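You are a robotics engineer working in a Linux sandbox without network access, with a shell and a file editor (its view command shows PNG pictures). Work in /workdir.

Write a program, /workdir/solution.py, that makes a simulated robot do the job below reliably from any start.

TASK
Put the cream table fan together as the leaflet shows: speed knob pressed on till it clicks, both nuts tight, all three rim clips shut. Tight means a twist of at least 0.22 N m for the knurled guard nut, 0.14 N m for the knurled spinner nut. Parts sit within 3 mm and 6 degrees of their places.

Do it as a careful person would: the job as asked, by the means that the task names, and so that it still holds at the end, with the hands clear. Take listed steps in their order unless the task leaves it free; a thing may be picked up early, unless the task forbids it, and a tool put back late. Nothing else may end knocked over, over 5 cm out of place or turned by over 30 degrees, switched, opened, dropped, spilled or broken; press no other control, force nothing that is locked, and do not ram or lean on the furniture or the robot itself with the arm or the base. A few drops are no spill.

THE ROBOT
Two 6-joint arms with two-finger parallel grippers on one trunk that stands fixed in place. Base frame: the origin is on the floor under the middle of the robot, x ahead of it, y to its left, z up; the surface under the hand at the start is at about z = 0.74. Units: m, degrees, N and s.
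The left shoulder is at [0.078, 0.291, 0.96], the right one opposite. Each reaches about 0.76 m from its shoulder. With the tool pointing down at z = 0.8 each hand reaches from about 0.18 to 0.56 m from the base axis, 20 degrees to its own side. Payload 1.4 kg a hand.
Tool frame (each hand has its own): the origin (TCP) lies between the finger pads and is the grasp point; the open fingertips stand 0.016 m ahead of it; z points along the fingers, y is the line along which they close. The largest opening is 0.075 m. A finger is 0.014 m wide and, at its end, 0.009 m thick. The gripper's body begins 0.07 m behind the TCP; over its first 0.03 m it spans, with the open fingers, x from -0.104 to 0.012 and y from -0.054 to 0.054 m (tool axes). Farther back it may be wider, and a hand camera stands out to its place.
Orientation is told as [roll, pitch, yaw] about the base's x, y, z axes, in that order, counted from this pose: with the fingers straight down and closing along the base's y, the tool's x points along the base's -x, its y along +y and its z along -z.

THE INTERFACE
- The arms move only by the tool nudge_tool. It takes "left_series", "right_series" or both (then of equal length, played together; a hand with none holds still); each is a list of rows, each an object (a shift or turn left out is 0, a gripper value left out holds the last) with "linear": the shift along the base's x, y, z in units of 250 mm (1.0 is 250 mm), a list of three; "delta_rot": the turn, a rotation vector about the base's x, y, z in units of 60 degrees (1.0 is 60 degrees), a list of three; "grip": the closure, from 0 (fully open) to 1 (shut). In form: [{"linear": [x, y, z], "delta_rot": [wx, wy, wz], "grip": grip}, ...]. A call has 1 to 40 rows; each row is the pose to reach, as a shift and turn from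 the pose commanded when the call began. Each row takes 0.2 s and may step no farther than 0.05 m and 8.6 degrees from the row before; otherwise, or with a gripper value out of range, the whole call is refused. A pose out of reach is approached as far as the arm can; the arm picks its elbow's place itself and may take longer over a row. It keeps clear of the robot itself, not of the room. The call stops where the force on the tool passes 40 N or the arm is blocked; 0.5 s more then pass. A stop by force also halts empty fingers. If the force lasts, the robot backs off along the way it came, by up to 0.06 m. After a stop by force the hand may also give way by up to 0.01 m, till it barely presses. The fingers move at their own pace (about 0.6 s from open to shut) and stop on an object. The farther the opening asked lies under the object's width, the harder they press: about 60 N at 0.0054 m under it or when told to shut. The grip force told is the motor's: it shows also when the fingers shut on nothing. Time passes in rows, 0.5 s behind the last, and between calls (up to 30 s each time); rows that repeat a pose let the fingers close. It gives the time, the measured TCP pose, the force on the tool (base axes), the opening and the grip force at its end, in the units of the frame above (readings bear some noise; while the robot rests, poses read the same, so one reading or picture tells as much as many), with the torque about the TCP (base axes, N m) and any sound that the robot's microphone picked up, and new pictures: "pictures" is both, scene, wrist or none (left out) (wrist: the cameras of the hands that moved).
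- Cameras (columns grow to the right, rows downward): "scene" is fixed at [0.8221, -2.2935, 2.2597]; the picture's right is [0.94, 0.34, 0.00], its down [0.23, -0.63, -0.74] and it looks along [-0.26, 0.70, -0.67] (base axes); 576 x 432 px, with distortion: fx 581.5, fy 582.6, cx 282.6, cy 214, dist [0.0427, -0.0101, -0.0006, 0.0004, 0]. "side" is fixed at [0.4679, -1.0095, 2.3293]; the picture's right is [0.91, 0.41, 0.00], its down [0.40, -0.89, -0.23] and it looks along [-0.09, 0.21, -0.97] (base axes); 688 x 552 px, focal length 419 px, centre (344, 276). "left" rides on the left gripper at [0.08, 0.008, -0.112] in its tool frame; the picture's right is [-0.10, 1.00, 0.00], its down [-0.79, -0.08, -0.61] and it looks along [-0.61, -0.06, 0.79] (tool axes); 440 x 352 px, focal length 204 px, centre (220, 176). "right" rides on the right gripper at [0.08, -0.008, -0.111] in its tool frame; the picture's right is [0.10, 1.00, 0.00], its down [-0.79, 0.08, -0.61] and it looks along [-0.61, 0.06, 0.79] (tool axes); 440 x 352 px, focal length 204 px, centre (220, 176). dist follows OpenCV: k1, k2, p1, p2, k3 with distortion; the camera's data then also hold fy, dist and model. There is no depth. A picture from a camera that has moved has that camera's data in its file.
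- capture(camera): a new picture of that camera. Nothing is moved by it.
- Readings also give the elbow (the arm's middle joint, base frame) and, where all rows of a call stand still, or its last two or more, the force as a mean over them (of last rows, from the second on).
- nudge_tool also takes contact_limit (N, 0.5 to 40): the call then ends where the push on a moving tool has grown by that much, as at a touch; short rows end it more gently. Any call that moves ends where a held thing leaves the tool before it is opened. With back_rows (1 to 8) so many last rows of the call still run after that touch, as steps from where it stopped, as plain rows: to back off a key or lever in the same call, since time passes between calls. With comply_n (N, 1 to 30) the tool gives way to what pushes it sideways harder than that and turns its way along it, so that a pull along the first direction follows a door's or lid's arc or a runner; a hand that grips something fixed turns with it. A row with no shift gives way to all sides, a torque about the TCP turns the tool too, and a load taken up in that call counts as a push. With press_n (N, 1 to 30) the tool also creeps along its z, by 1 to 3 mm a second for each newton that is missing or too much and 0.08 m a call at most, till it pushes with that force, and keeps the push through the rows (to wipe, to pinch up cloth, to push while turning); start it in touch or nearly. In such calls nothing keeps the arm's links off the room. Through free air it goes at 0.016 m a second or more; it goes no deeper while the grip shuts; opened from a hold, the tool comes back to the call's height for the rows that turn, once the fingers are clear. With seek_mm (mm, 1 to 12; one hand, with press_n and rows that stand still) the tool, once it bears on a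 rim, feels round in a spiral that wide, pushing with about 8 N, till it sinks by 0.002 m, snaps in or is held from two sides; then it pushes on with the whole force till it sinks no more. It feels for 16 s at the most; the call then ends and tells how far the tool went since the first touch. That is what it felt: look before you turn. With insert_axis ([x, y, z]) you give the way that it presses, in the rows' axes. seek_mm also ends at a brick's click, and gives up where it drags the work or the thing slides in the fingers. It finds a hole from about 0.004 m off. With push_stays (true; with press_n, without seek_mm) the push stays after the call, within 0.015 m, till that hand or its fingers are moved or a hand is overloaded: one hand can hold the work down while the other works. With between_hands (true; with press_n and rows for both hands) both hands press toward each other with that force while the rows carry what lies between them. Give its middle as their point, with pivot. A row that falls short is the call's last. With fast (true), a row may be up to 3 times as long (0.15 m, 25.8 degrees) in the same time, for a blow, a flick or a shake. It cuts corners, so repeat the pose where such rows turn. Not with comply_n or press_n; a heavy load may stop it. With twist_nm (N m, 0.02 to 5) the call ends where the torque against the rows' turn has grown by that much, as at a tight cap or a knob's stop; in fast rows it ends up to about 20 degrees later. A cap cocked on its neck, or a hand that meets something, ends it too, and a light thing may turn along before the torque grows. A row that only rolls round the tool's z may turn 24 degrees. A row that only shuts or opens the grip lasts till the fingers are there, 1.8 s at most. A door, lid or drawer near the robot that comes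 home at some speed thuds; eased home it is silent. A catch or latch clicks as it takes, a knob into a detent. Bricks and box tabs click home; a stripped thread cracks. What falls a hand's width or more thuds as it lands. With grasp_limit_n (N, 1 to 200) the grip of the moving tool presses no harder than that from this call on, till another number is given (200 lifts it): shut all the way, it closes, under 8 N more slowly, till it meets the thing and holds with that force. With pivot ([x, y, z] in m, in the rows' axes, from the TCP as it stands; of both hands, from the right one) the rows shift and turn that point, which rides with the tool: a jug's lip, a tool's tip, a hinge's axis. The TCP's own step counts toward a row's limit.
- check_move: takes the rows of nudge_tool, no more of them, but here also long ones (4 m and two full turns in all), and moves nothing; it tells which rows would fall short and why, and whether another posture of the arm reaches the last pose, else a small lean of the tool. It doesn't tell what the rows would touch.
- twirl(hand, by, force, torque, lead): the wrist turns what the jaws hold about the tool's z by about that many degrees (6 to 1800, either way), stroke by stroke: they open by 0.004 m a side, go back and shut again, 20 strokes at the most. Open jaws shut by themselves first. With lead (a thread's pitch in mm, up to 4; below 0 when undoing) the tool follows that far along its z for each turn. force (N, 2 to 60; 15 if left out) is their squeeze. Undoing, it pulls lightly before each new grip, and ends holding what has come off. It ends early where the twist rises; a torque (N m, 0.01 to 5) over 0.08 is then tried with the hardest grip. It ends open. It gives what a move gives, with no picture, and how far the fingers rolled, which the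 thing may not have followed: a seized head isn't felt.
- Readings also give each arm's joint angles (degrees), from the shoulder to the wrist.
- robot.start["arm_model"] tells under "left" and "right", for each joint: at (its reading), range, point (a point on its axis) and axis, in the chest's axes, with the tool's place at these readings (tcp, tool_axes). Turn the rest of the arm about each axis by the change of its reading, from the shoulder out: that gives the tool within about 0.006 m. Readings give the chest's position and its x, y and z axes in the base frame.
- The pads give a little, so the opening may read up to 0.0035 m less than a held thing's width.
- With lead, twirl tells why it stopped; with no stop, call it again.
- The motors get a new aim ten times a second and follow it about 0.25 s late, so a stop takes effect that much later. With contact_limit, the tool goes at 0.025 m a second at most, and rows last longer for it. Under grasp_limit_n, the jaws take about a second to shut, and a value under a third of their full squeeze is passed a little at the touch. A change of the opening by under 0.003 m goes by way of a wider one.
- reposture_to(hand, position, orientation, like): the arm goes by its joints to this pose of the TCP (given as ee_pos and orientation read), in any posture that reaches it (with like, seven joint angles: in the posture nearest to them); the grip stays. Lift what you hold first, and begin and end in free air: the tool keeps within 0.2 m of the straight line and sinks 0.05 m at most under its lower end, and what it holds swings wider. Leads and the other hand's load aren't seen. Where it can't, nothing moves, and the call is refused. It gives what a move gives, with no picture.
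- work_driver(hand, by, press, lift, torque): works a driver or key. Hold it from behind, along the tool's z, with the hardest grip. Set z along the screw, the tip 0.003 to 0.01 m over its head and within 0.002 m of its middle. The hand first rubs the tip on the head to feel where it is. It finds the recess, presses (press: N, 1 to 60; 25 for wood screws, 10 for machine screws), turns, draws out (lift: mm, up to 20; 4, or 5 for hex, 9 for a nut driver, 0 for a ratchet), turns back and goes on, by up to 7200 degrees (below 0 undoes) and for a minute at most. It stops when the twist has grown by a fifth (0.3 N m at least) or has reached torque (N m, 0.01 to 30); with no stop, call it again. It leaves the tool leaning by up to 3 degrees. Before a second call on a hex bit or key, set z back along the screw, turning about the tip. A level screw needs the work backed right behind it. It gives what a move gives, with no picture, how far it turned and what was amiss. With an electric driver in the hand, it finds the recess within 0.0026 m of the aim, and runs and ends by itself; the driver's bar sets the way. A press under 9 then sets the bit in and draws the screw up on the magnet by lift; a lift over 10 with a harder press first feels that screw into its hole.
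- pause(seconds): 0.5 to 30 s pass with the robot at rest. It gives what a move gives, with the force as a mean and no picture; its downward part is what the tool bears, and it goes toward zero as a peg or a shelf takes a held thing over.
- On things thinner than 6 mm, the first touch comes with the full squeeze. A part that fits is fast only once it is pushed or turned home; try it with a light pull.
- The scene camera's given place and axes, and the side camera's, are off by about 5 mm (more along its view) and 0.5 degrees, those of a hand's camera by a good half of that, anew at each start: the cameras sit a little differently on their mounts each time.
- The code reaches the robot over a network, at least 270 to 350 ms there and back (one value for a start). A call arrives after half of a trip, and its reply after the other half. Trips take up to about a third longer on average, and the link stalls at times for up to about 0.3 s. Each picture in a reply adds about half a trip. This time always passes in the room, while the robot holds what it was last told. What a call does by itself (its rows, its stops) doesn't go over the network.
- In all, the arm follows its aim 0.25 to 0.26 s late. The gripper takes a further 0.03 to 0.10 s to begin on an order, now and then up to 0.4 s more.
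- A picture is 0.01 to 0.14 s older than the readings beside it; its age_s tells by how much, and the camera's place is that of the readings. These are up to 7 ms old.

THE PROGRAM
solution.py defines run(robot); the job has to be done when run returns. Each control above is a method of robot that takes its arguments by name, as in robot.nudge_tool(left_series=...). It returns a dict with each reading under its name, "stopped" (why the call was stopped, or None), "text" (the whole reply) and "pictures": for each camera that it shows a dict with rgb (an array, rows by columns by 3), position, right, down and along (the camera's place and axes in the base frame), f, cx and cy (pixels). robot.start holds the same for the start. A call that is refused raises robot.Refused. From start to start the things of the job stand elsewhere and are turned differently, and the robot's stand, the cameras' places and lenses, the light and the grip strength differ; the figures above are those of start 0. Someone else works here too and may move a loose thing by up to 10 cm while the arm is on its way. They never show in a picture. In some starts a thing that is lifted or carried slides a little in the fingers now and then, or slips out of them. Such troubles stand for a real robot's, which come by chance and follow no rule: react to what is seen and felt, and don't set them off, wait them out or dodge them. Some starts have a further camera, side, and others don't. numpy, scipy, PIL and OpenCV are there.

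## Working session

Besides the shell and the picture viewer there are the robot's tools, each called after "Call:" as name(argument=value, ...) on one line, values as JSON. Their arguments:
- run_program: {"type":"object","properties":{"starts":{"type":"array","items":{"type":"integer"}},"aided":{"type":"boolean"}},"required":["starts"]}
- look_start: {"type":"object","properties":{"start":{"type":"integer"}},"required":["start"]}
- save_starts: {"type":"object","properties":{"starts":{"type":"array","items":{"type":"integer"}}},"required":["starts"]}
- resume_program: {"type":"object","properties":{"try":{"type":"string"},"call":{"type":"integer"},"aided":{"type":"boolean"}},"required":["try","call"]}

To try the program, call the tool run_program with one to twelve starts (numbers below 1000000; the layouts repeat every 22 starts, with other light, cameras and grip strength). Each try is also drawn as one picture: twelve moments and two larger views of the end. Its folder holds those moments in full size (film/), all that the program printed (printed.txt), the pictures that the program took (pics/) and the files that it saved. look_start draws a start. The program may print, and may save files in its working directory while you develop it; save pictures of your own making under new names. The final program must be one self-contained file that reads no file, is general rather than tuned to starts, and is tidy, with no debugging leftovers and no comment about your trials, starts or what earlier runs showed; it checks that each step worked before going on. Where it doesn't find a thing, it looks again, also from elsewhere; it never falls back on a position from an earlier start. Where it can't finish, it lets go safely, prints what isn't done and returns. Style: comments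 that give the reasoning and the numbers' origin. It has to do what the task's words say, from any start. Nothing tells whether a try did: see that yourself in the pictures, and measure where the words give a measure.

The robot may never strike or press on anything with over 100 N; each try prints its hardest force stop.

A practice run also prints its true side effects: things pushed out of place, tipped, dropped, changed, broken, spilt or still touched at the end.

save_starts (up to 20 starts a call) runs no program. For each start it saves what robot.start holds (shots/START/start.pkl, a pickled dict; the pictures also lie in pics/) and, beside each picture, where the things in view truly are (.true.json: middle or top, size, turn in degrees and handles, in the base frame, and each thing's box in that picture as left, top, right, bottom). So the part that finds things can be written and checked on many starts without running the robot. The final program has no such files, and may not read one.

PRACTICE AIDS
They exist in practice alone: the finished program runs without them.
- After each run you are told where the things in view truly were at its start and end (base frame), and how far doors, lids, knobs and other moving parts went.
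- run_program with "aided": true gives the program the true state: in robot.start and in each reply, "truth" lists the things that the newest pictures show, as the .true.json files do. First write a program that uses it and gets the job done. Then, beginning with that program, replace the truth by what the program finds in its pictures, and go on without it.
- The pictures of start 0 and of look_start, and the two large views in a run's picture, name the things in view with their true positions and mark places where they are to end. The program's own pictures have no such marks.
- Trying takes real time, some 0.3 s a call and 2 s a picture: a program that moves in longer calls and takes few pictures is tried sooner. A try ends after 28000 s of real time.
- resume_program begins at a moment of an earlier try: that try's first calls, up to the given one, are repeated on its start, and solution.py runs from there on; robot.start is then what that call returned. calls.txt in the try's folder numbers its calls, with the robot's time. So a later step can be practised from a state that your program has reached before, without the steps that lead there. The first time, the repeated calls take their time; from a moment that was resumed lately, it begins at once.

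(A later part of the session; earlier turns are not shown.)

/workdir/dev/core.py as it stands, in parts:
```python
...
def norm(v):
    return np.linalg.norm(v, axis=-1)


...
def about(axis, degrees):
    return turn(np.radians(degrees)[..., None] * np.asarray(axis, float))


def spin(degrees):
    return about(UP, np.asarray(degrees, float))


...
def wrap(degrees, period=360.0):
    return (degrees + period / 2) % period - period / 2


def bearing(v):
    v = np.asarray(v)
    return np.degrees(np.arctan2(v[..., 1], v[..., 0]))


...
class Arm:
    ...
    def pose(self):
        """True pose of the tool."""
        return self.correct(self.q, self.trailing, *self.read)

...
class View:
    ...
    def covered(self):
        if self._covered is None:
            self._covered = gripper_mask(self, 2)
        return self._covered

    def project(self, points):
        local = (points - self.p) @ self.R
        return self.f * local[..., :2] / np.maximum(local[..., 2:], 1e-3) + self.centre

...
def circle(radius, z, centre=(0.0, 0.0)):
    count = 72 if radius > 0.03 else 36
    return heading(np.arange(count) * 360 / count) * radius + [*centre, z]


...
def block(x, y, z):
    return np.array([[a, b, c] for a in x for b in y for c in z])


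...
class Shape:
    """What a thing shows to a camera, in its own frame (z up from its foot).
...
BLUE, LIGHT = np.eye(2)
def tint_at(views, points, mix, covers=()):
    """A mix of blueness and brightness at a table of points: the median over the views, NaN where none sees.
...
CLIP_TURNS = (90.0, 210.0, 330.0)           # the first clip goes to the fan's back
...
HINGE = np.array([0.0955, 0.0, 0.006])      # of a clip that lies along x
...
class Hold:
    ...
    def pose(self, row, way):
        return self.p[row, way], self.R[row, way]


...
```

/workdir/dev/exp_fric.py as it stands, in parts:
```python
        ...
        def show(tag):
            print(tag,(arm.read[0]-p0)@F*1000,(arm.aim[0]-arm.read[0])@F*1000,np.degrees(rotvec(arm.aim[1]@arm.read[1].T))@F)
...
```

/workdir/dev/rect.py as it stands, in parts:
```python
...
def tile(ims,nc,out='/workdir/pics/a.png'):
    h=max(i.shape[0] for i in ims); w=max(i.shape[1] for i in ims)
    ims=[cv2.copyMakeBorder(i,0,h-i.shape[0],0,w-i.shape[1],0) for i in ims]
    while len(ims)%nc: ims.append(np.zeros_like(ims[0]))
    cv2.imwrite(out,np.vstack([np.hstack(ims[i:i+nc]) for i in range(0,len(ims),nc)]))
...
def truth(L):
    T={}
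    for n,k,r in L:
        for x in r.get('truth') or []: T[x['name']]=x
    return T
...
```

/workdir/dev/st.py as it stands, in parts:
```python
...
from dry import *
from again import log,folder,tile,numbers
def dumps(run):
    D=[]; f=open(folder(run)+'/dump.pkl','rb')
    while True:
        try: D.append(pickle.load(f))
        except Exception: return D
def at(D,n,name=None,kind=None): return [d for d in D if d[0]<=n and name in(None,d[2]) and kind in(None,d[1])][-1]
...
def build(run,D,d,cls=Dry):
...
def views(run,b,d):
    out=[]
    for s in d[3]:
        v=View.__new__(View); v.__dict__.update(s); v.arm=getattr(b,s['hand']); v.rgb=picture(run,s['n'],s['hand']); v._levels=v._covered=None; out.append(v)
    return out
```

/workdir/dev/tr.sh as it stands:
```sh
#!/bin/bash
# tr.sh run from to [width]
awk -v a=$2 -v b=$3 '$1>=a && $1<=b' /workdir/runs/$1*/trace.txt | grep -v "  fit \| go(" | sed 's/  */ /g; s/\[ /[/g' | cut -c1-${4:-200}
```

View /workdir/pics/a.png

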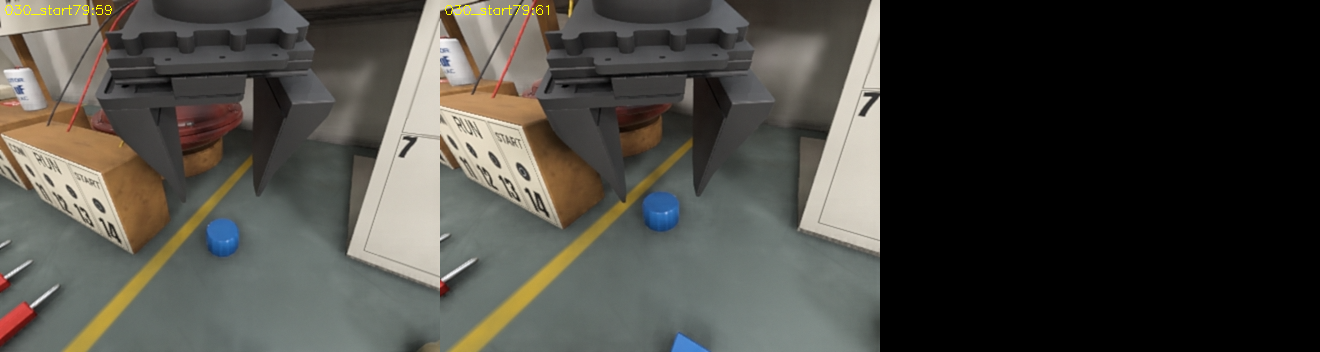

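```bash
cd /workdir; export OMP_NUM_THREADS=1 OPENBLAS_NUM_THREADS=1; cat > dev/t1.py <<'E'
from st import *
run=sys.argv[1]
D=dumps(run); d=[x for x in D if x[1]=='fit' and len(x[3])>20][-1]
b=build(run,D,D[-1]); V=views(run,b,d)
print(len(V),b.clutter.n)
ims=[]
for v in V[:13]+V[13::6][:2]:
    im=np.ascontiguousarray(v.rgb[...,::-1]).copy()
    P=b.clutter.data; P=P[(P-v.p)@v.R[:,2]>0.03]
    for u in v.project(P): cv2.circle(im,tuple(u.round().astype(int)),2,(255,0,255),-1)
    ims.append(cv2.resize(im[::-1,::-1],None,fx=.75,fy=.75,interpolation=cv2.INTER_AREA))
tile(ims,5)
E
cd dev; python3 t1.py 030_start79; cat ../src/b_calib.py | sed -n 1,75p
```

```text
26 162


# ---------------------------------------------------------------- calibration
# The readings lie degrees off the truth, mostly by constant errors of the joints' zeros.
# These are found by asking that every spot of the room that several pictures show be one
# point in space (a bundle adjustment).

def find_spots(view):
    """Store the picture's SIFT spots, leaving out the gripper, which rides with the camera."""
    mask = (~gripper_mask(view, 8)).astype(np.uint8)
    grey = cv2.cvtColor(view.rgb, cv2.COLOR_RGB2GRAY)
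    spots, looks = cv2.SIFT_create(1500, contrastThreshold=0.012).detectAndCompute(grey, mask)
    if looks is None:
        spots, looks = [], np.ones((0, 128), np.float32)
    # OpenCV's doubled first octave shifts the spots by a quarter pixel.
    view.spots = (np.array([s.pt for s in spots]).reshape(-1, 2) - 0.25 - view.centre) / view.f
    view.looks = np.sqrt(looks / looks.sum(1, keepdims=True))


def match_spots(a, b, slack):
    """Index pairs of spots that look alike and whose rays meet within the slack (rad)."""
    if min(len(a.spots), len(b.spots)) < 10 or a.R[:, 2] @ b.R[:, 2] < 0.3:
        return []
    likeness = a.looks @ b.looks.T
    first, best = np.arange(len(likeness)), likeness.argmax(1)
    two = np.sqrt(np.maximum(2 + 2 * np.partition(-likeness, 1, axis=1)[:, :2], 0))
    good = (two[:, 0] < 0.8 * two[:, 1]) & (likeness.argmax(0)[best] == first)
    i, j = first[good], best[good]
    ray_a, ray_b = (v.rays(v.spots[k] * v.f + v.centre) for v, k in ((a, i), (b, j)))
    line = unit(b.p - a.p)
    off = np.abs((np.cross(line, ray_a) * ray_b).sum(1))
    good = off < slack * np.maximum(norm(np.cross(line, ray_a)), norm(np.cross(line, ray_b)))
    i, j = i[good], j[good]
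    if slack > 0.05:    # too loose to sort out false pairs: these must agree among themselves
        if len(i) < 14:
            return []
        agree = cv2.findEssentialMat(a.spots[i], b.spots[j], np.eye(3), cv2.RANSAC, 0.99, 0.8 / a.f)[1]
        if agree is None or agree.sum() < 14:
            return []
        i, j = i[agree[:, 0] > 0], j[agree[:, 0] > 0]
    return list(zip(i, j))


def link_spots(views, slack):
    """Points in space, and for each sighting its view, its point and its place in the picture."""
    parent = {}

    def root(key):
        while parent.setdefault(key, key) != key:
            key = parent[key]
        return key

    for a in range(len(views)):
        for b in range(a):
            for i, j in match_spots(views[a], views[b], slack):
                parent[root((a, i))] = root((b, j))
    tracks = {}
    for key in list(parent):
        tracks.setdefault(root(key), []).append(key)
    points, sightings = [], []
    for track in tracks.values():
        if len({v for v, _ in track}) < len(track):
            continue
        eyes = np.array([views[v].p for v, _ in track])
        rays = unit(np.array([views[v].R @ np.r_[views[v].spots[i], 1] for v, i in track]))
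        across = np.eye(3) - rays[:, :, None] * rays[:, None, :]
        point = np.linalg.solve(across.sum(0) + 1e-9 * np.eye(3), apply(across, eyes).sum(0))
        depth = ((point - eyes) * rays).sum(1)
        if depth.min() > 0.12 and depth.max() < 5 and (norm(apply(across, point - eyes)) / depth).max() < slack:
            sightings += [(v, len(points), *views[v].spots[i]) for v, i in track]
            points.append(point)
    return np.array(points), np.array(sightings)


def adjust(arms, views, points, sightings, tolerances):
```

View /workdir/pics/a.png

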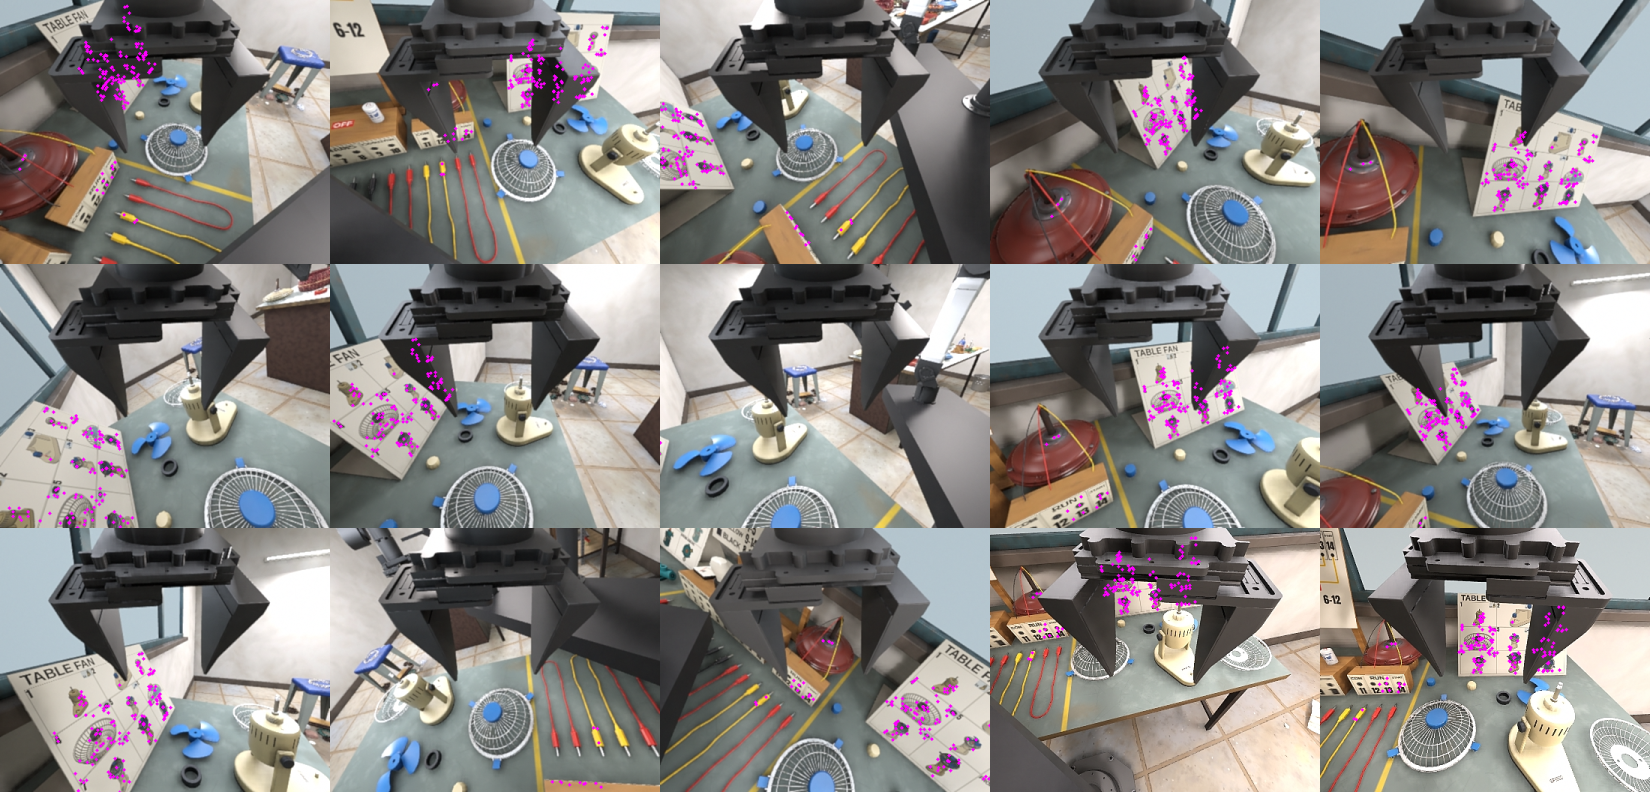

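```bash
cd /workdir; dev/tr.sh 030_start86 0 200 150 | grep -v "^ *[0-9]* [0-9]* go" | head -30; grep "  fit " runs/030_start86/trace.txt | head -12 | cut -c1-120; echo; dev/tr.sh 030_start77 56 95 170 | grep -v "refit\|XX" | head -50
```

```text
 0 0 take_stock()
 55 109 locate(fan,(v,v,v,v,v,v,v)) -> False None cpu8
 55 109 locate(front guard,(v,v,v,v,v,v,v)) -> True [378.2 89. 749.3] y74.0 t0.0 
 55 109 locate(propeller,(v,v,v,v,v,v,v)) -> True [721.2 -93.2 748. ] y9.0 t0.0 
 55 109 locate(rear guard,(v,v,v,v,v,v,v)) -> False None cpu6
 55 109 locate(guard nut,(v,v,v,v,v,v,v)) -> True [641.3 41. 751.7] y0.0 t0.0 
 55 109 locate(speed knob,(v,v,v,v,v,v,v)) -> True [495.9 192.9 753.3] y0.0 t0.0 
 55 109 locate(spinner nut,(v,v,v,v,v,v,v)) -> True [532.5 12. 747.9] y-0.0 t0.0 
 109 238 locate(fan,(v,v,v,v,v,v,v)) -> False None cpu7
 109 238 locate(front guard,(v,v,v,v,v,v,v)) -> True [376.9 86.7 746.8] y74.0 t0.0 
 109 238 locate(propeller,(v,v,v,v,v,v,v)) -> True [720.1 -95.1 745.9] y9.6 t0.0 
 109 238 locate(rear guard,(v,v,v,v,v,v,v)) -> True [603.9 -288.6 744.3] y40.0 t0.0 
 109 238 locate(guard nut,(v,v,v,v,v,v,v)) -> True [640.2 38.9 748.2] y0.0 t0.0 
 109 238 locate(speed knob,(v,v,v,v,v,v,v)) -> True [494.5 190.6 748.6] y0.0 t0.0 
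 109 238 locate(spinner nut,(v,v,v,v,v,v,v)) -> False None 
 163 370 locate(fan,(v,v,v,v,v,v,v)) -> False None cpu8
 163 370 locate(front guard,(v,v,v,v,v,v,v)) -> True [376.5 86.6 744.8] y74.2 t0.0 
 163 370 locate(propeller,(v,v,v,v,v,v,v)) -> True [720. -95.5 742.6] y9.8 t0.0 
 163 370 locate(rear guard,(v,v,v,v,v,v,v)) -> False None cpu5
 163 370 locate(guard nut,(v,v,v,v,v,v,v)) -> True [639.7 38.5 745.3] y-0.0 t0.0 
 163 370 locate(speed knob,(v,v,v,v,v,v,v)) -> True [494.2 190.4 746. ] y-0.0 t0.0 
 163 370 locate(spinner nut,(v,v,v,v,v,v,v)) -> True [530.7 9.4 743.1] y0.0 t0.0 
 163 370 XX take_stock not found: fan, rear guard
 164 370 clear_hands()
  55   109     fit fan 26 s0.21 [-1.5  0.8 -6.3] [ 0.   0.  -1.9]
  55   109     fit fan 26 s0.28 [-0.1  1.6 -2.2] [-0.  0. -1.]
  55   109     fit fan 26 s0.19 [ 4.4 -4.   2.8] [0.  0.  2.7]
  55   109     fit fan 26 s0.19 [-2.2 -3.9 -0.6] [ 0.  -0.  -5.4]
  55   109     fit fan 26 s0.08 [-1.5  2.8 -4.9] [ 0.  -0.   3.5]
  55   109     fit fan 26 s0.59 [-4.7 -5.9  5.5] [ 0.  -0.  -1.4]
  55   109     fit fan 26 s0.19 [ 3.9 -1.1 -2.6] [ 0.  -0.   4.2]
  55   109     fit fan 26 s0.12 [2.2 0.7 1.3] [-0.   0.   3.9]
  55   109     fit front guard 26 s0.79 [0.7 1.5 9.3] [ 0. -0.  0.]
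  55   109     fit propeller 26 s0.82 [-6.3  1.8  8. ] [ 0. -0. -1.]
  55   109     fit rear guard 26 s0.61 [-2.9  1.1  3.6] [ 0. -0.  0.]
  55   109     fit rear guard 26 s0.05 [ 1.5 -5.6 -9.8] [-0.  0.  0.]

 56 137 grip(right,0.0506,30) -> {} w50.8 F0.0 
 59 145 confirm(speed knob,(v)) -> None [375.3 261.7 739.5] y-0.0 t0.0 err[1.2 -0.6 -0.5] tt0 
 61 148 confirm(speed knob,(v),0.002) -> None [375.5 261.5 739.4] y-0.0 t0.0 err[1.4 -0.8 -0.6] tt0 
 63 155 settle(right,[0.37 0.257 0.759],.) -> 0.001043 
 64 157 grip(right,0) -> {} w25.5 F49.2 
 66 159 track_load(right,(v)) -> None [372.4 259.9 771.6] y0.1 t0.2 err[1.4 -0.5 0.6] tt1 
 66 159 = -> Plan(1.35 right row8 way4 turn80) 
 66 159 bring(right,([0. -0.098 0.024],.),0.03,0.013)
 71 176 watch(left,[0.412 -0.139 0.777],f) -> True 
 73 176 track_fan((v,v)) -> None [475.4 -66.9 741.5] y-41.9 t0.0 err[-1.4 -0.5 1.5] y0.4 tt0 
 73 176 track_load(right,(v,v)) -> None [413.3 -141.8 797. ] y37.8 t0.1 err[-1.1 -1.2 1. ] tt1 | on fan [3.8 -97.2 55.5] true [3.8 -96.9 56. ] y-66 
 74 180 settle(right,[0.41 -0.145 0.816],.) -> 0.001384 
 75 182 align(right,([0. -0.098 0.024],.),0.013,True)
 77 182 track_fan((v,v)) -> None [475.1 -67.1 741.7] y-41.6 t0.0 err[-1.6 -0.8 1.7] y0.6 tt0 
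 77 182 track_load(right,(v,v)) -> None [409.8 -139. 778. ] y38.2 t0.0 err[-0.7 -0.4 1. ] tt1 | on fan [-1. -97.1 36.3] true [-0.5 -98. 37. ] y-66 
 80 194 settle(right,[0.41 -0.145 0.799],.) -> 0.001092 
 80 194 = -> True 
 80 194 lower(right,([0. -0.098 0.024],.),0.009)
 82 198 = -> -5.439e-05 
 83 199 lean_on(right) -> {} p[409.8 -145.3 786. ] F[1.1, -0.7, 1.1] 
 84 201 grip(right,0.0506) -> {} w50.4 F0.1 
 87 203 track_fan((v,v)) -> None [475.9 -66.8 741.3] y-41.9 t0.0 err[-0.9 -0.5 1.3] y0.3 tt0 
 87 203 seated(speed knob,[0. -0.098 0.024],(v,v),0.003) -> True 
 87 203 touch(right,.,speed knob,[0. 0. 0.018],0.001,f)
 88 203 clear_hands()
 89 203 clear_hands()
 90 203 clear_hands()
 91 203 clear_hands()
 92 203 clear_hands()
 93 203 clear_hands()
 94 203 clear_hands()
```

```bash
cd /workdir; export OMP_NUM_THREADS=1 OPENBLAS_NUM_THREADS=1; cat > dev/t2.py <<'E'
from st import *
run=sys.argv[1]
D=dumps(run); d=[x for x in D if x[1]=='locate'][0]
b=build(run,D,d); V=views(run,b,d)
print(len(V),[a.errors.round(3) for a in b.arms])
tile([cv2.resize(v.rgb[::-1,::-1,::-1],None,fx=.7,fy=.7,interpolation=cv2.INTER_AREA) for v in V[::3]],5)
E
cd dev; python3 t2.py 030_start86
```

```text
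26 [array([ 0.016,  0.006, -0.003, -0.026, -0.018,  0.016, -0.002, -0.005,  0.003, -0.001, -0.002,  0.   ,  0.001,  0.002,  0.006, -0.   ,  0.   ,  0.   , -0.   , -0.002, -0.   ]), array([-0.014,  0.   ,  0.001,  0.018,  0.025, -0.011, -0.002,  0.001,  0.   ,  0.003, -0.003, -0.   ,  0.001,  0.002,  0.005,  0.   , -0.   , -0.   , -0.   ,  0.002, -0.   ])]
```

View /workdir/pics/a.png

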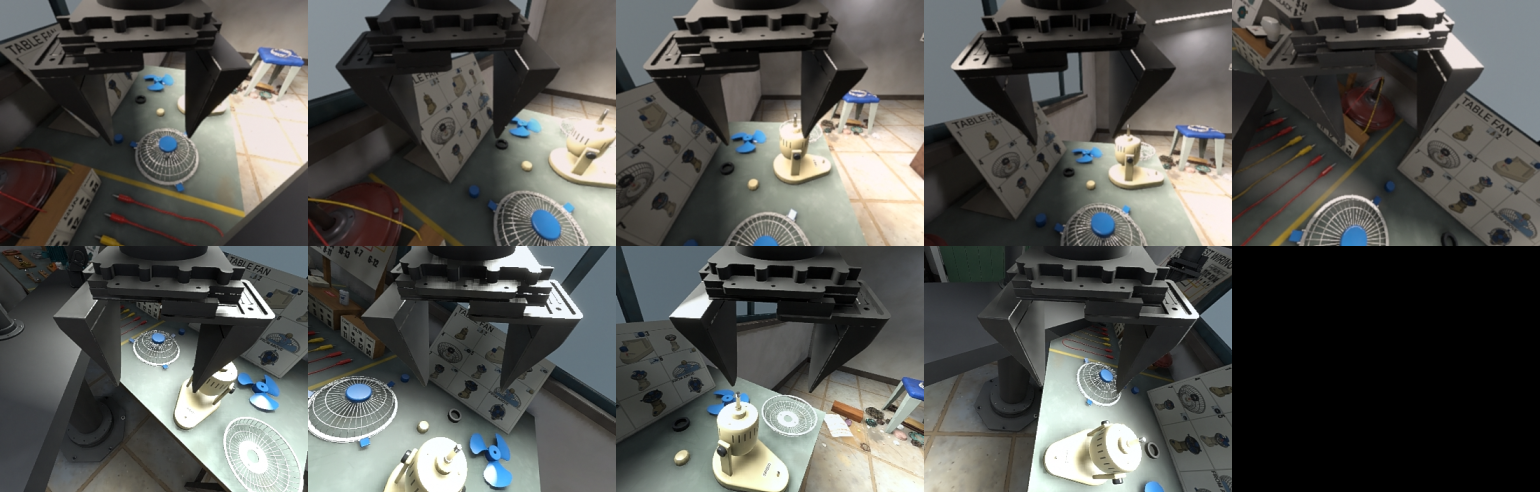

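```bash
cd /workdir; for r in 69 73 75; do n=$(grep "shut_clips()" runs/030_start$r/trace.txt | head -1 | awk '{print $1}'); dev/tr.sh 030_start$r $n 2000 150 | grep -v "watch(\|settle\|grip(\|pusher\|refit\|clip_views\|= -> (v" | cut -c1-150 | head -34; echo; done
```

```text
 797 2160 track_fan((v,v)) -> None [562.8 -130.5 742.9] y-44.2 t0.0 err[0.4 -0.4 2.9] y-0.7 tt0 
 797 2160 seated(front guard,[0. 0. 0.181],(v,v),0) -> True 
 797 2160 shut_clips()
 819 2209 track_clips((v,v,v,v,v,v),66) -> None [562.3 -129.9 921.1] y76.7 t0.5 err[1.1 -0.5 0.1] y0.1 tt0 | on fan [-0.8 0.1 178.3] true [-1.4 -0.3 1
 819 2209 is_shut(90,(v,v,v,v,v,v)) -> False 
 819 2209 is_shut(210,(v,v,v,v,v,v)) -> True 
 819 2209 is_shut(330,(v,v,v,v,v,v)) -> True 
 819 2209 push_clip(90,25)
 852 2285 track_clips((v,v,v,v,v,v),66) -> None [564.3 -130.7 920.6] y76.9 t0.5 err[1.1 -0.4 -0.4] y0.3 tt0 | on fan [0.8 2.4 180.2] true [0.7 0.4 181
 852 2285 is_shut(90,(v,v,v,v,v,v)) -> True 
 852 2285 is_shut(210,(v,v,v,v,v,v)) -> True 
 852 2285 is_shut(330,(v,v,v,v,v,v)) -> True 
 853 2285 clear_hands()

 546 1492 track_fan((v,v)) -> None [476.1 -68.6 741.1] y-40.7 t0.0 err[2.4 0.1 1.1] y-0.9 tt0 
 546 1492 seated(front guard,[0. 0. 0.181],(v,v),0) -> True 
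 546 1492 shut_clips()
 567 1538 track_clips((v,v,v,v,v,v),66) -> None [476.2 -67.5 920.9] y-40.6 t0.4 err[4. 1.9 -0.1] y0.2 tt0 | on fan [-0.7 1. 179.8] true [-0.8 -1.4 181
 567 1538 is_shut(90,(v,v,v,v,v,v)) -> False 
 567 1538 is_shut(210,(v,v,v,v,v,v)) -> False 
 567 1538 is_shut(330,(v,v,v,v,v,v)) -> True 
 567 1538 push_clip(90,25)
 587 1594 track_clips((v,v),15) -> None [477.5 -67.3 920. ] y-39.9 t0.6 err[5.3 2. -1. ] y0.8 tt0 | on fan [1.5 2.8 178.8] true [-0.8 -1.4 181. ] y-12
 587 1594 push_clip(210,25)
 621 1677 track_clips((v,v,v,v,v,v),66) -> None [477.6 -68.4 920.4] y-40.6 t0.3 err[3.4 1. -0.6] y0.1 tt0 | on fan [0.3 1.2 182.1] true [0.8 -0.2 181.
 621 1677 is_shut(90,(v,v,v,v,v,v)) -> True 
 621 1677 is_shut(210,(v,v,v,v,v,v)) -> False 
 621 1677 is_shut(330,(v,v,v,v,v,v)) -> True 
 621 1677 push_clip(210,20)
 649 1749 track_clips((v,v,v,v,v,v),66) -> None [477.7 -67.9 920.7] y-39.5 t0.5 err[3.5 1.5 -0.3] y1.3 tt0 | on fan [1.8 2.1 180. ] true [0.8 -0.2 181
 649 1749 is_shut(90,(v,v,v,v,v,v)) -> True 
 649 1749 is_shut(210,(v,v,v,v,v,v)) -> True 
 649 1749 is_shut(330,(v,v,v,v,v,v)) -> True 
 650 1749 clear_hands()

 555 1516 track_fan((v,v)) -> None [498.1 -92.8 739.4] y-48.0 t0.0 err[1.3 -1.5 -0.6] y1.2 tt0 
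 555 1516 seated(front guard,[0. 0. 0.181],(v,v),0) -> True 
 555 1516 shut_clips()
 579 1568 track_clips((v,v,v,v,v,v),66) -> None [495.9 -92.4 920.9] y21.7 t0.1 err[0.7 -1.4 -0.1] y-50.1 tt0 | on fan [-1.8 -1.4 181.6] true [-1.3 -1.
 579 1568 turn_front(48.76)
 586 1589 swing(right,-48.76) -> {} T[-0.01, 0.01, 0.01] az69 
 587 1590 lean_on(right) -> {} p[495.4 -98.2 984.9] F[-0.6, 0.5, -0.6] 
 613 1645 track_clips((v,v,v,v,v,v),66) -> None [496.1 -92.7 920.6] y119.2 t0.0 err[1. -1.6 -0.4] y-0.6 tt0 | on fan [0. -1.6 180.4] true [-1.3 -1. 18
 613 1645 turn_front(-48.5)
 621 1669 swing(right,48.5) -> {} T[0.0, 0.04, 0.02] az-28 
 622 1671 lean_on(right) -> {} p[491.4 -92.4 984.7] F[0.9, 0.7, 2.6] 
 648 1726 track_clips((v,v,v,v,v,v),66) -> None [496.3 -92.8 920.9] y72.3 t0.2 err[0.2 -0.8 -0.1] y0.5 tt0 | on fan [0.5 -1.5 180.6] true [0.1 -0.9 18
 648 1726 is_shut(90,(v,v,v,v,v,v)) -> False 
 648 1726 is_shut(210,(v,v,v,v,v,v)) -> True 
 648 1726 is_shut(330,(v,v,v,v,v,v)) -> True 
 648 1726 push_clip(90,25)
 680 1807 track_clips((v,v,v,v,v,v),66) -> None [497.6 -93.1 920.6] y34.0 t0.1 err[0.4 -1.1 -0.4] y-38.8 tt0 | on fan [1.7 -0.5 180.3] true [0.7 -0.2 
 680 1807 turn_front(36.49)
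 687 1827 swing(right,-36.49) -> {} T[0.04, -0.01, -0.01] az57 
 688 1828 lean_on(right) -> {} p[494.8 -97.4 983.5] F[-0.6, -0.4, -0.6] 
 712 1879 track_clips((v,v,v,v,v,v),66) -> None [497.1 -92.7 920.8] y108.7 t0.2 err[0.9 -1.7 -0.2] y-0.1 tt0 | on fan [0.5 -0.7 180.6] true [-0.7 -0.3
 712 1879 turn_front(-38.31)
 719 1898 swing(right,38.31) -> {} T[0.01, 0.05, -0.02] az-17 
 720 1900 lean_on(right) -> {} p[491.2 -92.1 986.8] F[1.0, 0.3, 0.9] 
 744 1951 track_clips((v,v,v,v,v,v),66) -> None [496.9 -93.3 920.7] y21.5 t0.3 err[0.7 -1.3 -0.3] y-48.3 tt0 | on fan [0.8 -1.3 180.6] true [0.1 -0.9 
 744 1951 turn_front(49.02)
 751 1972 swing(right,-49.02) -> {} T[0.01, -0.01, 0.01] az69 
 752 1973 lean_on(right) -> {} p[494.7 -96.6 983.7] F[4.0, 0.7, 0.8] 
 776 2025 track_clips((v,v,v,v,v,v),66) -> None [496.4 -93.2 920.7] y117.9 t0.3 err[1.2 -2.1 -0.3] y0.1 tt0 | on fan [0.3 -1.6 180.8] true [-1.3 -1. 1
 776 2025 turn_front(-47.26)
 783 2045 swing(right,47.26) -> {} T[0.02, 0.08, 0.04] az-26 
 784 2046 lean_on(right) -> {} p[490.6 -91.8 983.9] F[2.6, 0.8, 1.5] 
 786 2050 XX shut_clips the front guard stays turned off its place
 787 2050 clear_hands()
```

```bash
cd /workdir; export OMP_NUM_THREADS=1 OPENBLAS_NUM_THREADS=1; cat > dev/t3.py <<'E'
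from st import *
ims=[]
for run,n in (('030_start69',819),('030_start73',567),('030_start75',579)):
    D=dumps(run); d=at(D,n,'front guard','fit')
    b=build(run,D,d); V=views(run,b,d); pose=d[5][0]
    for v in V[:6]:
        ims.append(show(core,v,[(b.front.shape,pose)],r=130,sc=1,dots=False))
    print(run,[tint_at(V,pose[0]+np.array([[[0.01,0,0.0565]]]),BLUE)])
tile(ims,6)
E
cd dev; python3 t3.py
```

```text
Traceback (most recent call last):
  File "/workdir/dev/t3.py", line 7, in <module>
    ims.append(show(core,v,[(b.front.shape,pose)],r=130,sc=1,dots=False))
               ^^^^
NameError: name 'show' is not defined
```

View /workdir/pics/a.png

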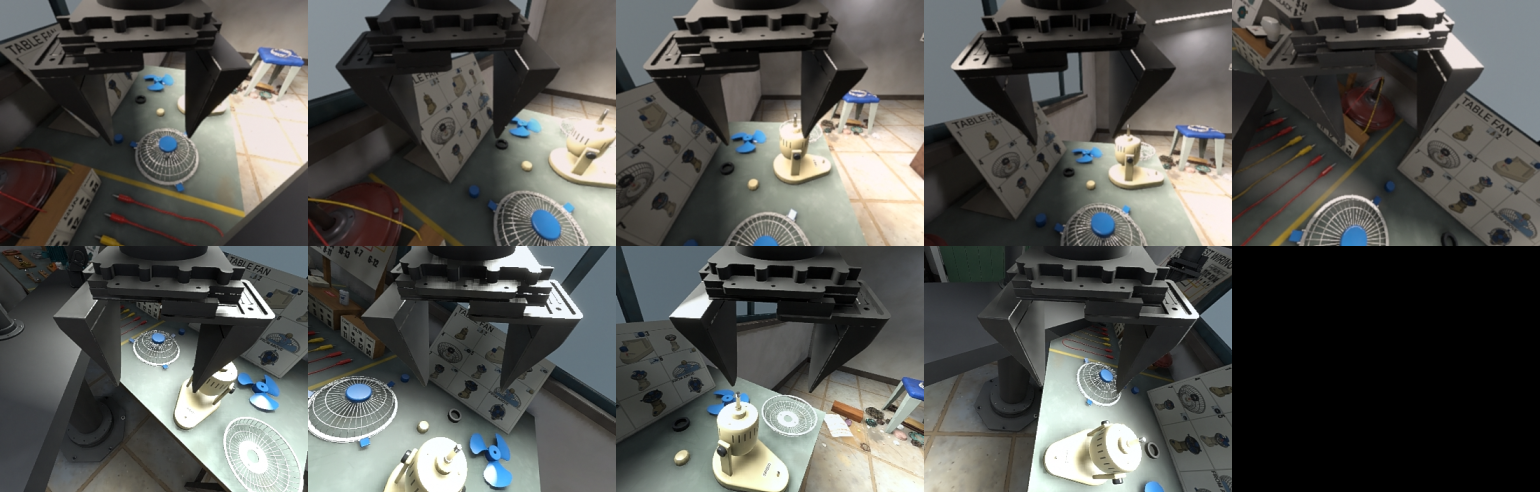

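```bash
cd /workdir/dev; export OMP_NUM_THREADS=1 OPENBLAS_NUM_THREADS=1; sed -i 's/from again import log,folder,tile,numbers/from again import log,folder,tile,numbers,show/' st.py; python3 t3.py
```

```text
030_start69 [array([[0.139]], dtype=float32)]
030_start73 [array([[0.231]], dtype=float32)]
030_start75 [array([[0.213]], dtype=float32)]
```

View /workdir/pics/a.png

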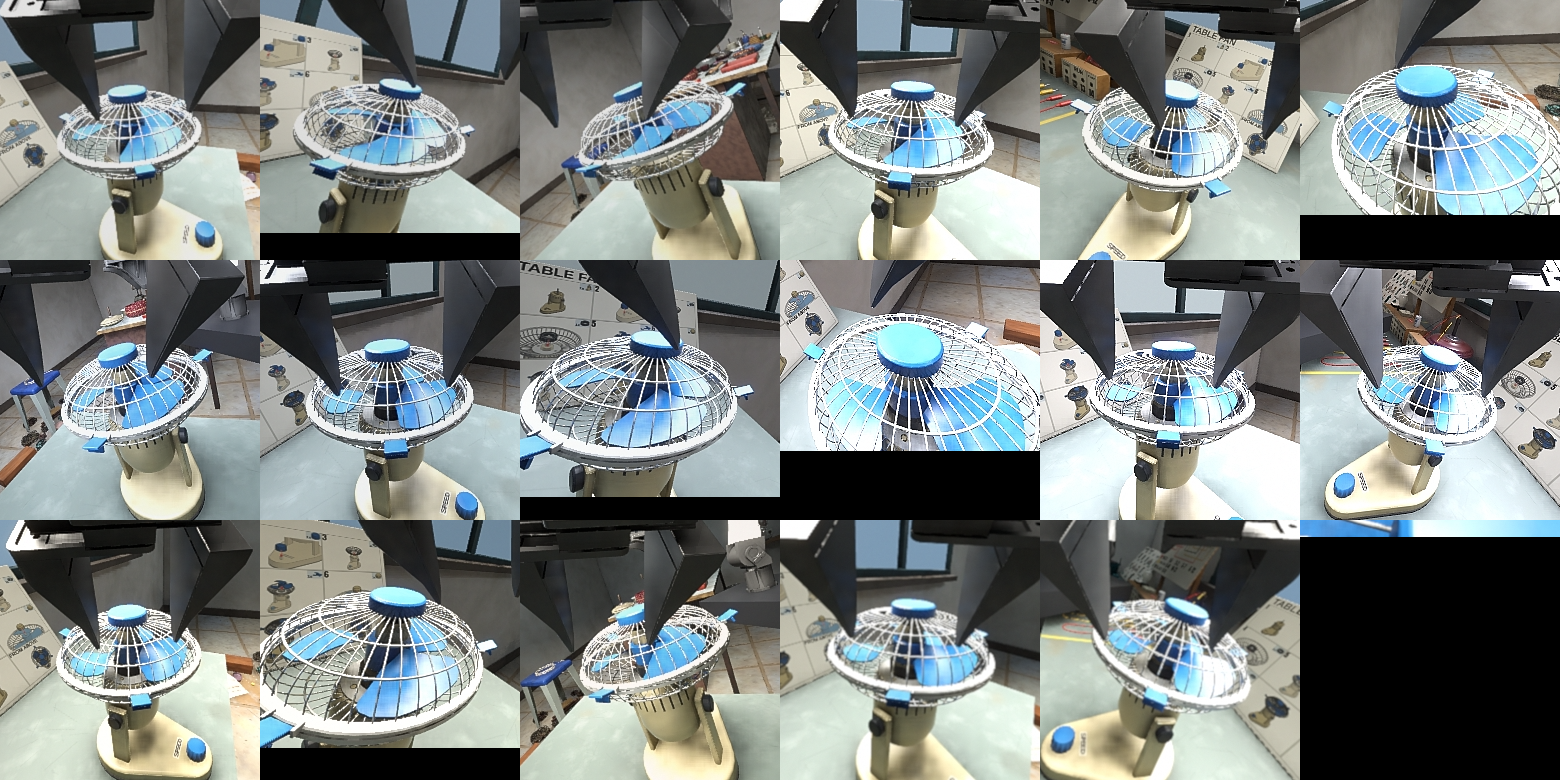

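```bash
cd /workdir/dev; export OMP_NUM_THREADS=1 OPENBLAS_NUM_THREADS=1; cat > t3.py <<'E'
from st import *
ims=[]
def tab(clip,angle): return (HINGE+block((-0.0015,0.0015),(-0.0085,0.0085),(-0.021,0.002))@about([0,-1,0],np.array(angle*1.)).T)@spin(clip).T
for run,n,n2,ang in (('030_start69',819,819,110),('030_start73',567,567,110),('030_start71',9999,9999,0)):
    D=dumps(run); d=at(D,n,'front guard','fit')
    b=build(run,D,d); V=views(run,b,d); pose=d[5][0]
    ty=b.truth['front guard']['yaw']+b.frame[0]; pose=(pose[0],pose[1]@spin(wrap(ty-bearing(pose[1][:,0]),120)))
    out=[]
    for v in V:
        for c in CLIP_TURNS:
            m=pose[0]+pose[1]@tab(c,ang).mean(0); u=v.project(m)
            if (u>25).all() and (u<[415,327]).all() and not v.covered()[int(u[1]),int(u[0])]:
                out.append((norm(m-v.p),show(core,v,[(Shape(marks=[tab(c,ang)]),pose)],r=24,sc=4,centre=m)))
    out.sort(key=lambda x:x[0]); ims+=[o[1] for o in out[:16]]+[out[0][1]*0]*(16-len(out))
tile(ims,8)
E
python3 t3.py
```

```text
(no output)
```

View /workdir/pics/a.png

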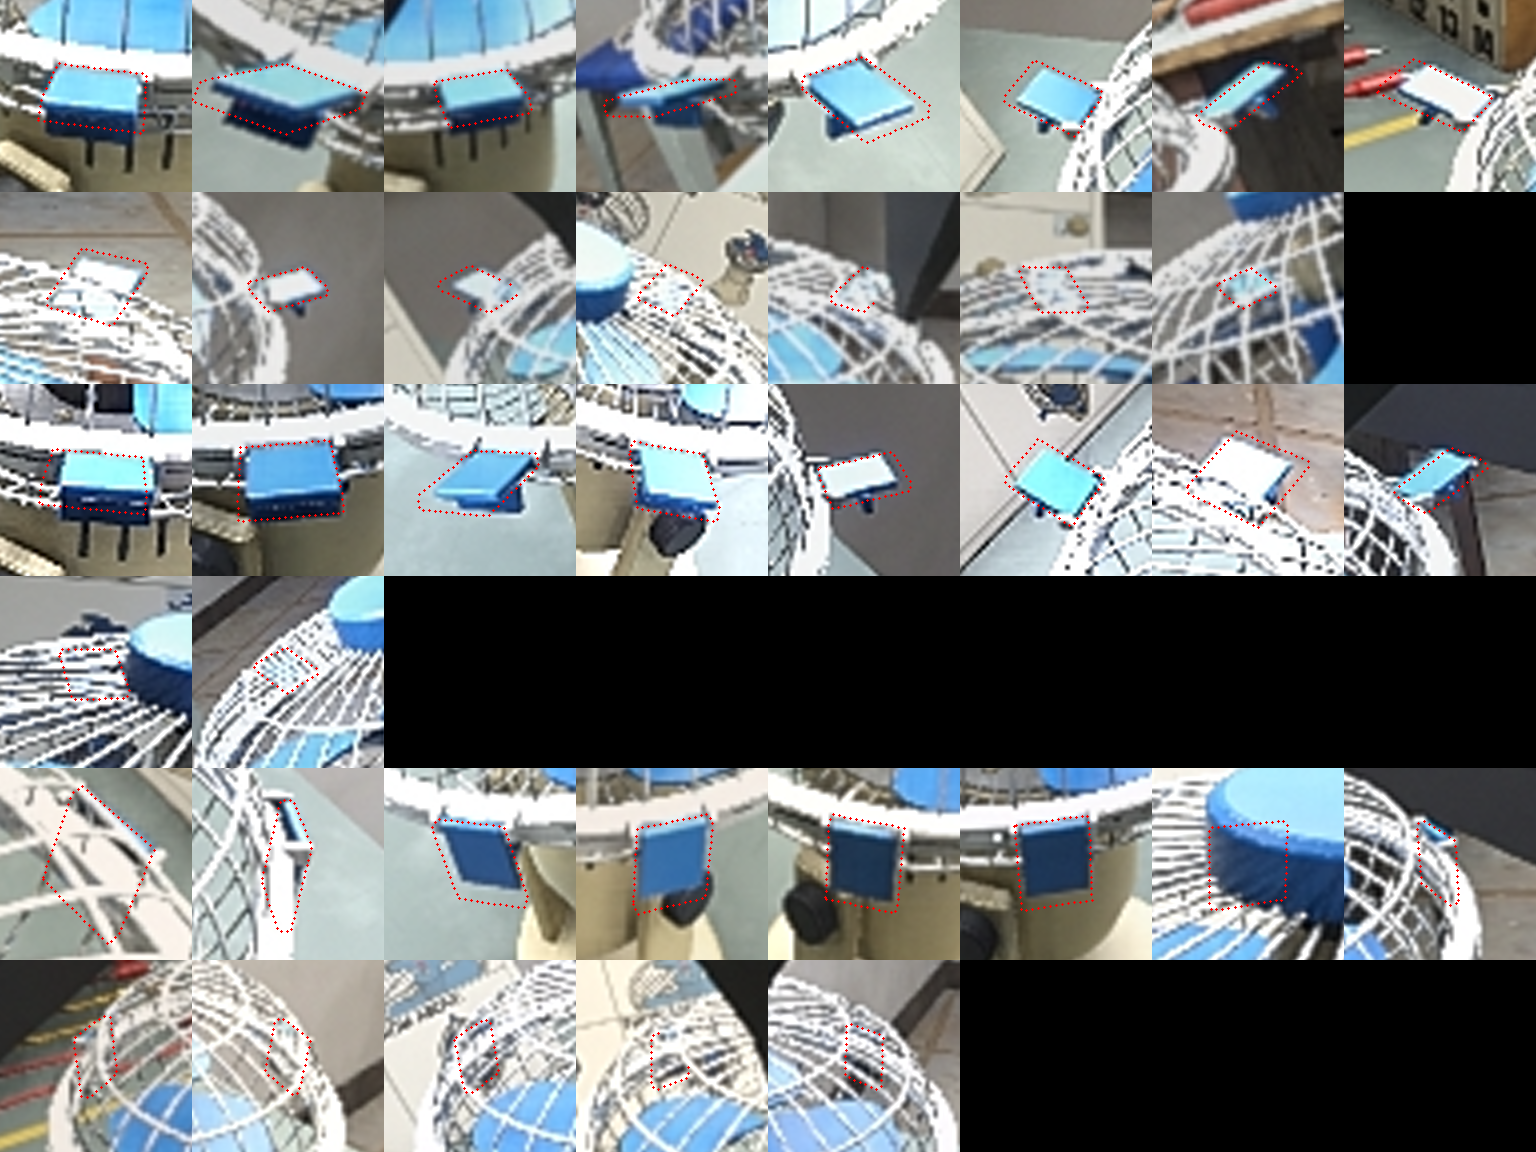

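```bash
cd /workdir; grep "fit guard nut\|XX measure" runs/030_start70/trace.txt | tail -12 | cut -c1-120; n=$(grep "XX measure" runs/030_start70/trace.txt | head -1 | awk '{print $1}'); dev/tr.sh 030_start70 $((n-5)) $((n+1)) 170; echo; for r in 84 69 75; do for n in $(grep "XX fit_" runs/030_start$r/trace.txt | awk '{print $1}'); do dev/tr.sh 030_start$r $((n-3)) $((n+1)) 190 | grep -v "XX [rfp][eui][ltc]"; echo; done; done
```

```text
 268   771     fit guard nut 4 s0.19 [5.1 1.8 0.1] [ 0.  0. -0.]
 268   771     fit guard nut 4 s0.18 [-3.6  4.3  0.2] [ 0. -0. -0.]
 268   771     fit guard nut 4 s0.31 [-1.4 -0.9 -0.3] [-0.  0.  0.]
 268   771     fit guard nut 4 s0.26 [ 0.3 -0.6  0. ] [0. 0. 0.]
 322   885     fit guard nut 30 s0.32 [ 0.8 -5.6  0.2] [-0. -0. -0.]
 322   885     fit guard nut 30 s0.32 [3.4 9.1 1.7] [-0.  0. -0.]
 322   885     fit guard nut 30 s0.28 [-0.1  1.7  0.7] [0. 0. 0.]
 322   885     fit guard nut 30 s0.33 [-3.7 -3.4  2.4] [0. 0. 0.]
 322   885     fit guard nut 30 s0.36 [-0.1 -6.2 -0.3] [-0.  0.  0.]
 322   885     fit guard nut 30 s0.33 [-7.9  6.   0.1] [0. 0. 0.]
 322   885     fit guard nut 30 s0.24 [4.5 9.8 0.3] [-0.  0.  0.]
 322   885     fit guard nut 30 s0.32 [ 1.9 -1.2  0.7] [0. 0. 0.]
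 250 716 track_fan((v)) -> None [454.3 -79.2 741.3] y-52.0 t0.0 err[-0.5 -2.4 1.3] y2.6 tt0 
 250 716 refit(guard nut,(v),(0.0005,0.0005,0.002,2,2,0)) -> True [454.3 -79.1 891.4] y-0.0 t2.8 err[-0.2 -2.7 -0.6] tt0 | on fan [-0.1 0.1 150.1] true [-0.5 -0. 152. ] y
 250 716 measure_nut(left,guard nut,[0. 0. 0.151]) -> -0.0006362 
 252 724 grip(left,0,20) -> {} w43.0 F16.4 
 253 730 !! left stopped in row 18 (left hand): the torque grew by the amount asked; the commanded pose is now the measured one | stopped in row 18 (left hand): the torqu
 253 730 swing(left,100) -> stopped T[0.03, -0.02, -0.04] az-80 
 254 732 grip(left,0.0562) -> {} w56.4 F0.1 
 255 732 track_fan((v)) -> None [453.9 -78.9 741.3] y-52.0 t0.0 err[-0.8 -2.2 1.3] y2.6 tt0 
 255 732 refit(guard nut,(v),(0.0005,0.0005,0.002,2,2,0)) -> False [453.9 -78.9 891.3] y0.0 t0.0 err[-0.5 -2.5 -0.7] tt0 | on fan [-0. 0. 150.1] true [-0.5 -0. 152. ] y11
 255 732 XX measure_nut the guard nut is not on its thread
 255 732 XX fit_guard_nut the guard nut is not on its thread
 256 732 TRUTH guard nut fresh [0.468, -0.072, 0.899] z [0.892, 0.907] yaw 58.0 tilt 0 from fan [-0.5 -0. 159. ]
 256 732 clear_hands()

 83 194 grip(right,0.0506) -> {} w51.0 F0.0 
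 86 196 track_fan((v,v)) -> None [537. -140. 739.2] y-40.0 t0.0 err[4.1 0.6 -0.8] y0.1 tt0 
 86 196 refit(speed knob,(v,v),(0.001,0.001,0.002,2,2,3),(6,4,3,2,1.5)) -> True [476.8 -213.1 762.1] y-9.8 t1.0 err[6.3 2.1 -2.9] tt0 | on fan [0.7 -94.7 23. ] true [0.3 -97.4 25. ] y205 
 86 196 seated(speed knob,[0. -0.098 0.024],(v,v),0.003) -> False 
 87 196 clear_hands()

 123 284 refit(propeller,(v),(0.004,0.004,0.001,0,0,3),(8,6,4,3,2,1.5)) -> True [762.8 -107.5 738. ] y11.8 t0.0 err[2. 5. -2.] y-0.1 tt0 
 123 284 confirm(propeller,(v)) -> None [762.8 -107.5 738. ] y11.8 t0.0 err[2. 5. -2.] y-0.1 tt0 
 123 284 XX touch the right hand cannot reach [0.718 -0.064 0.777]
 123 284 XX drag the right hand cannot reach [0.718 -0.064 0.777]
 123 284 XX look_ahead the right hand cannot reach [0.718 -0.064 0.777]
 124 284 clear_hands()

 175 413 refit(rear guard,(v),(0.004,0.004,0.001,0,0,3),(8,6,4,3,2,1.5)) -> False [655.4 -274.7 740. ] y135.7 t0.0 err[-61.3 -46.4 -0. ] y-4.2 tt0 
 175 413 XX confirm the rear guard is not where it was
 176 413 TRUTH rear guard fresh [0.716, -0.237, 0.757] z [0.74, 0.774] yaw -41.0 tilt 0 from fan [197.1 51.2 17. ]
 176 413 clear_hands()

 76 182 grip(right,0.0506,30) -> {} w50.9 F0.0 
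 79 188 refit(speed knob,(v),(0.004,0.004,0.001,0,0,3),(8,6,4,3,2,1.5)) -> False [400.8 119.8 740. ] y-10.1 t0.0 err[76.3 41.4 -0. ] tt0 
 79 188 XX confirm the speed knob is not where it was
 80 188 TRUTH speed knob fresh [0.325, 0.072, 0.749] z [0.74, 0.758] yaw 81.0 tilt 0 from fan [-315.4 -11.6 9. ]
 80 188 clear_hands()

 292 788 refit(propeller,(v),(0.004,0.004,0.001,0,0,3),(8,6,4,3,2,1.5)) -> True [676.8 -184.3 738.1] y28.3 t0.0 err[-3. 1.3 -1.9] y0.5 tt0 
 292 788 confirm(propeller,(v)) -> None [676.8 -184.3 738.1] y28.3 t0.0 err[-3. 1.3 -1.9] y0.5 tt0 
 294 791 refit(propeller,(v),(0.002,0.002,0.001,0,0,3),(8,6,4,3,2,1.5)) -> False [676.8 -184.3 738.1] y28.3 t0.0 err[-4. 1.3 -1.9] y2.5 tt0 
 294 791 XX confirm the propeller is not where it was
 295 791 TRUTH propeller fresh [0.679, -0.184, 0.753] z [0.74, 0.766] yaw 20.0 tilt 0 from fan [191.7 77.7 13. ]
 295 791 clear_hands()
```

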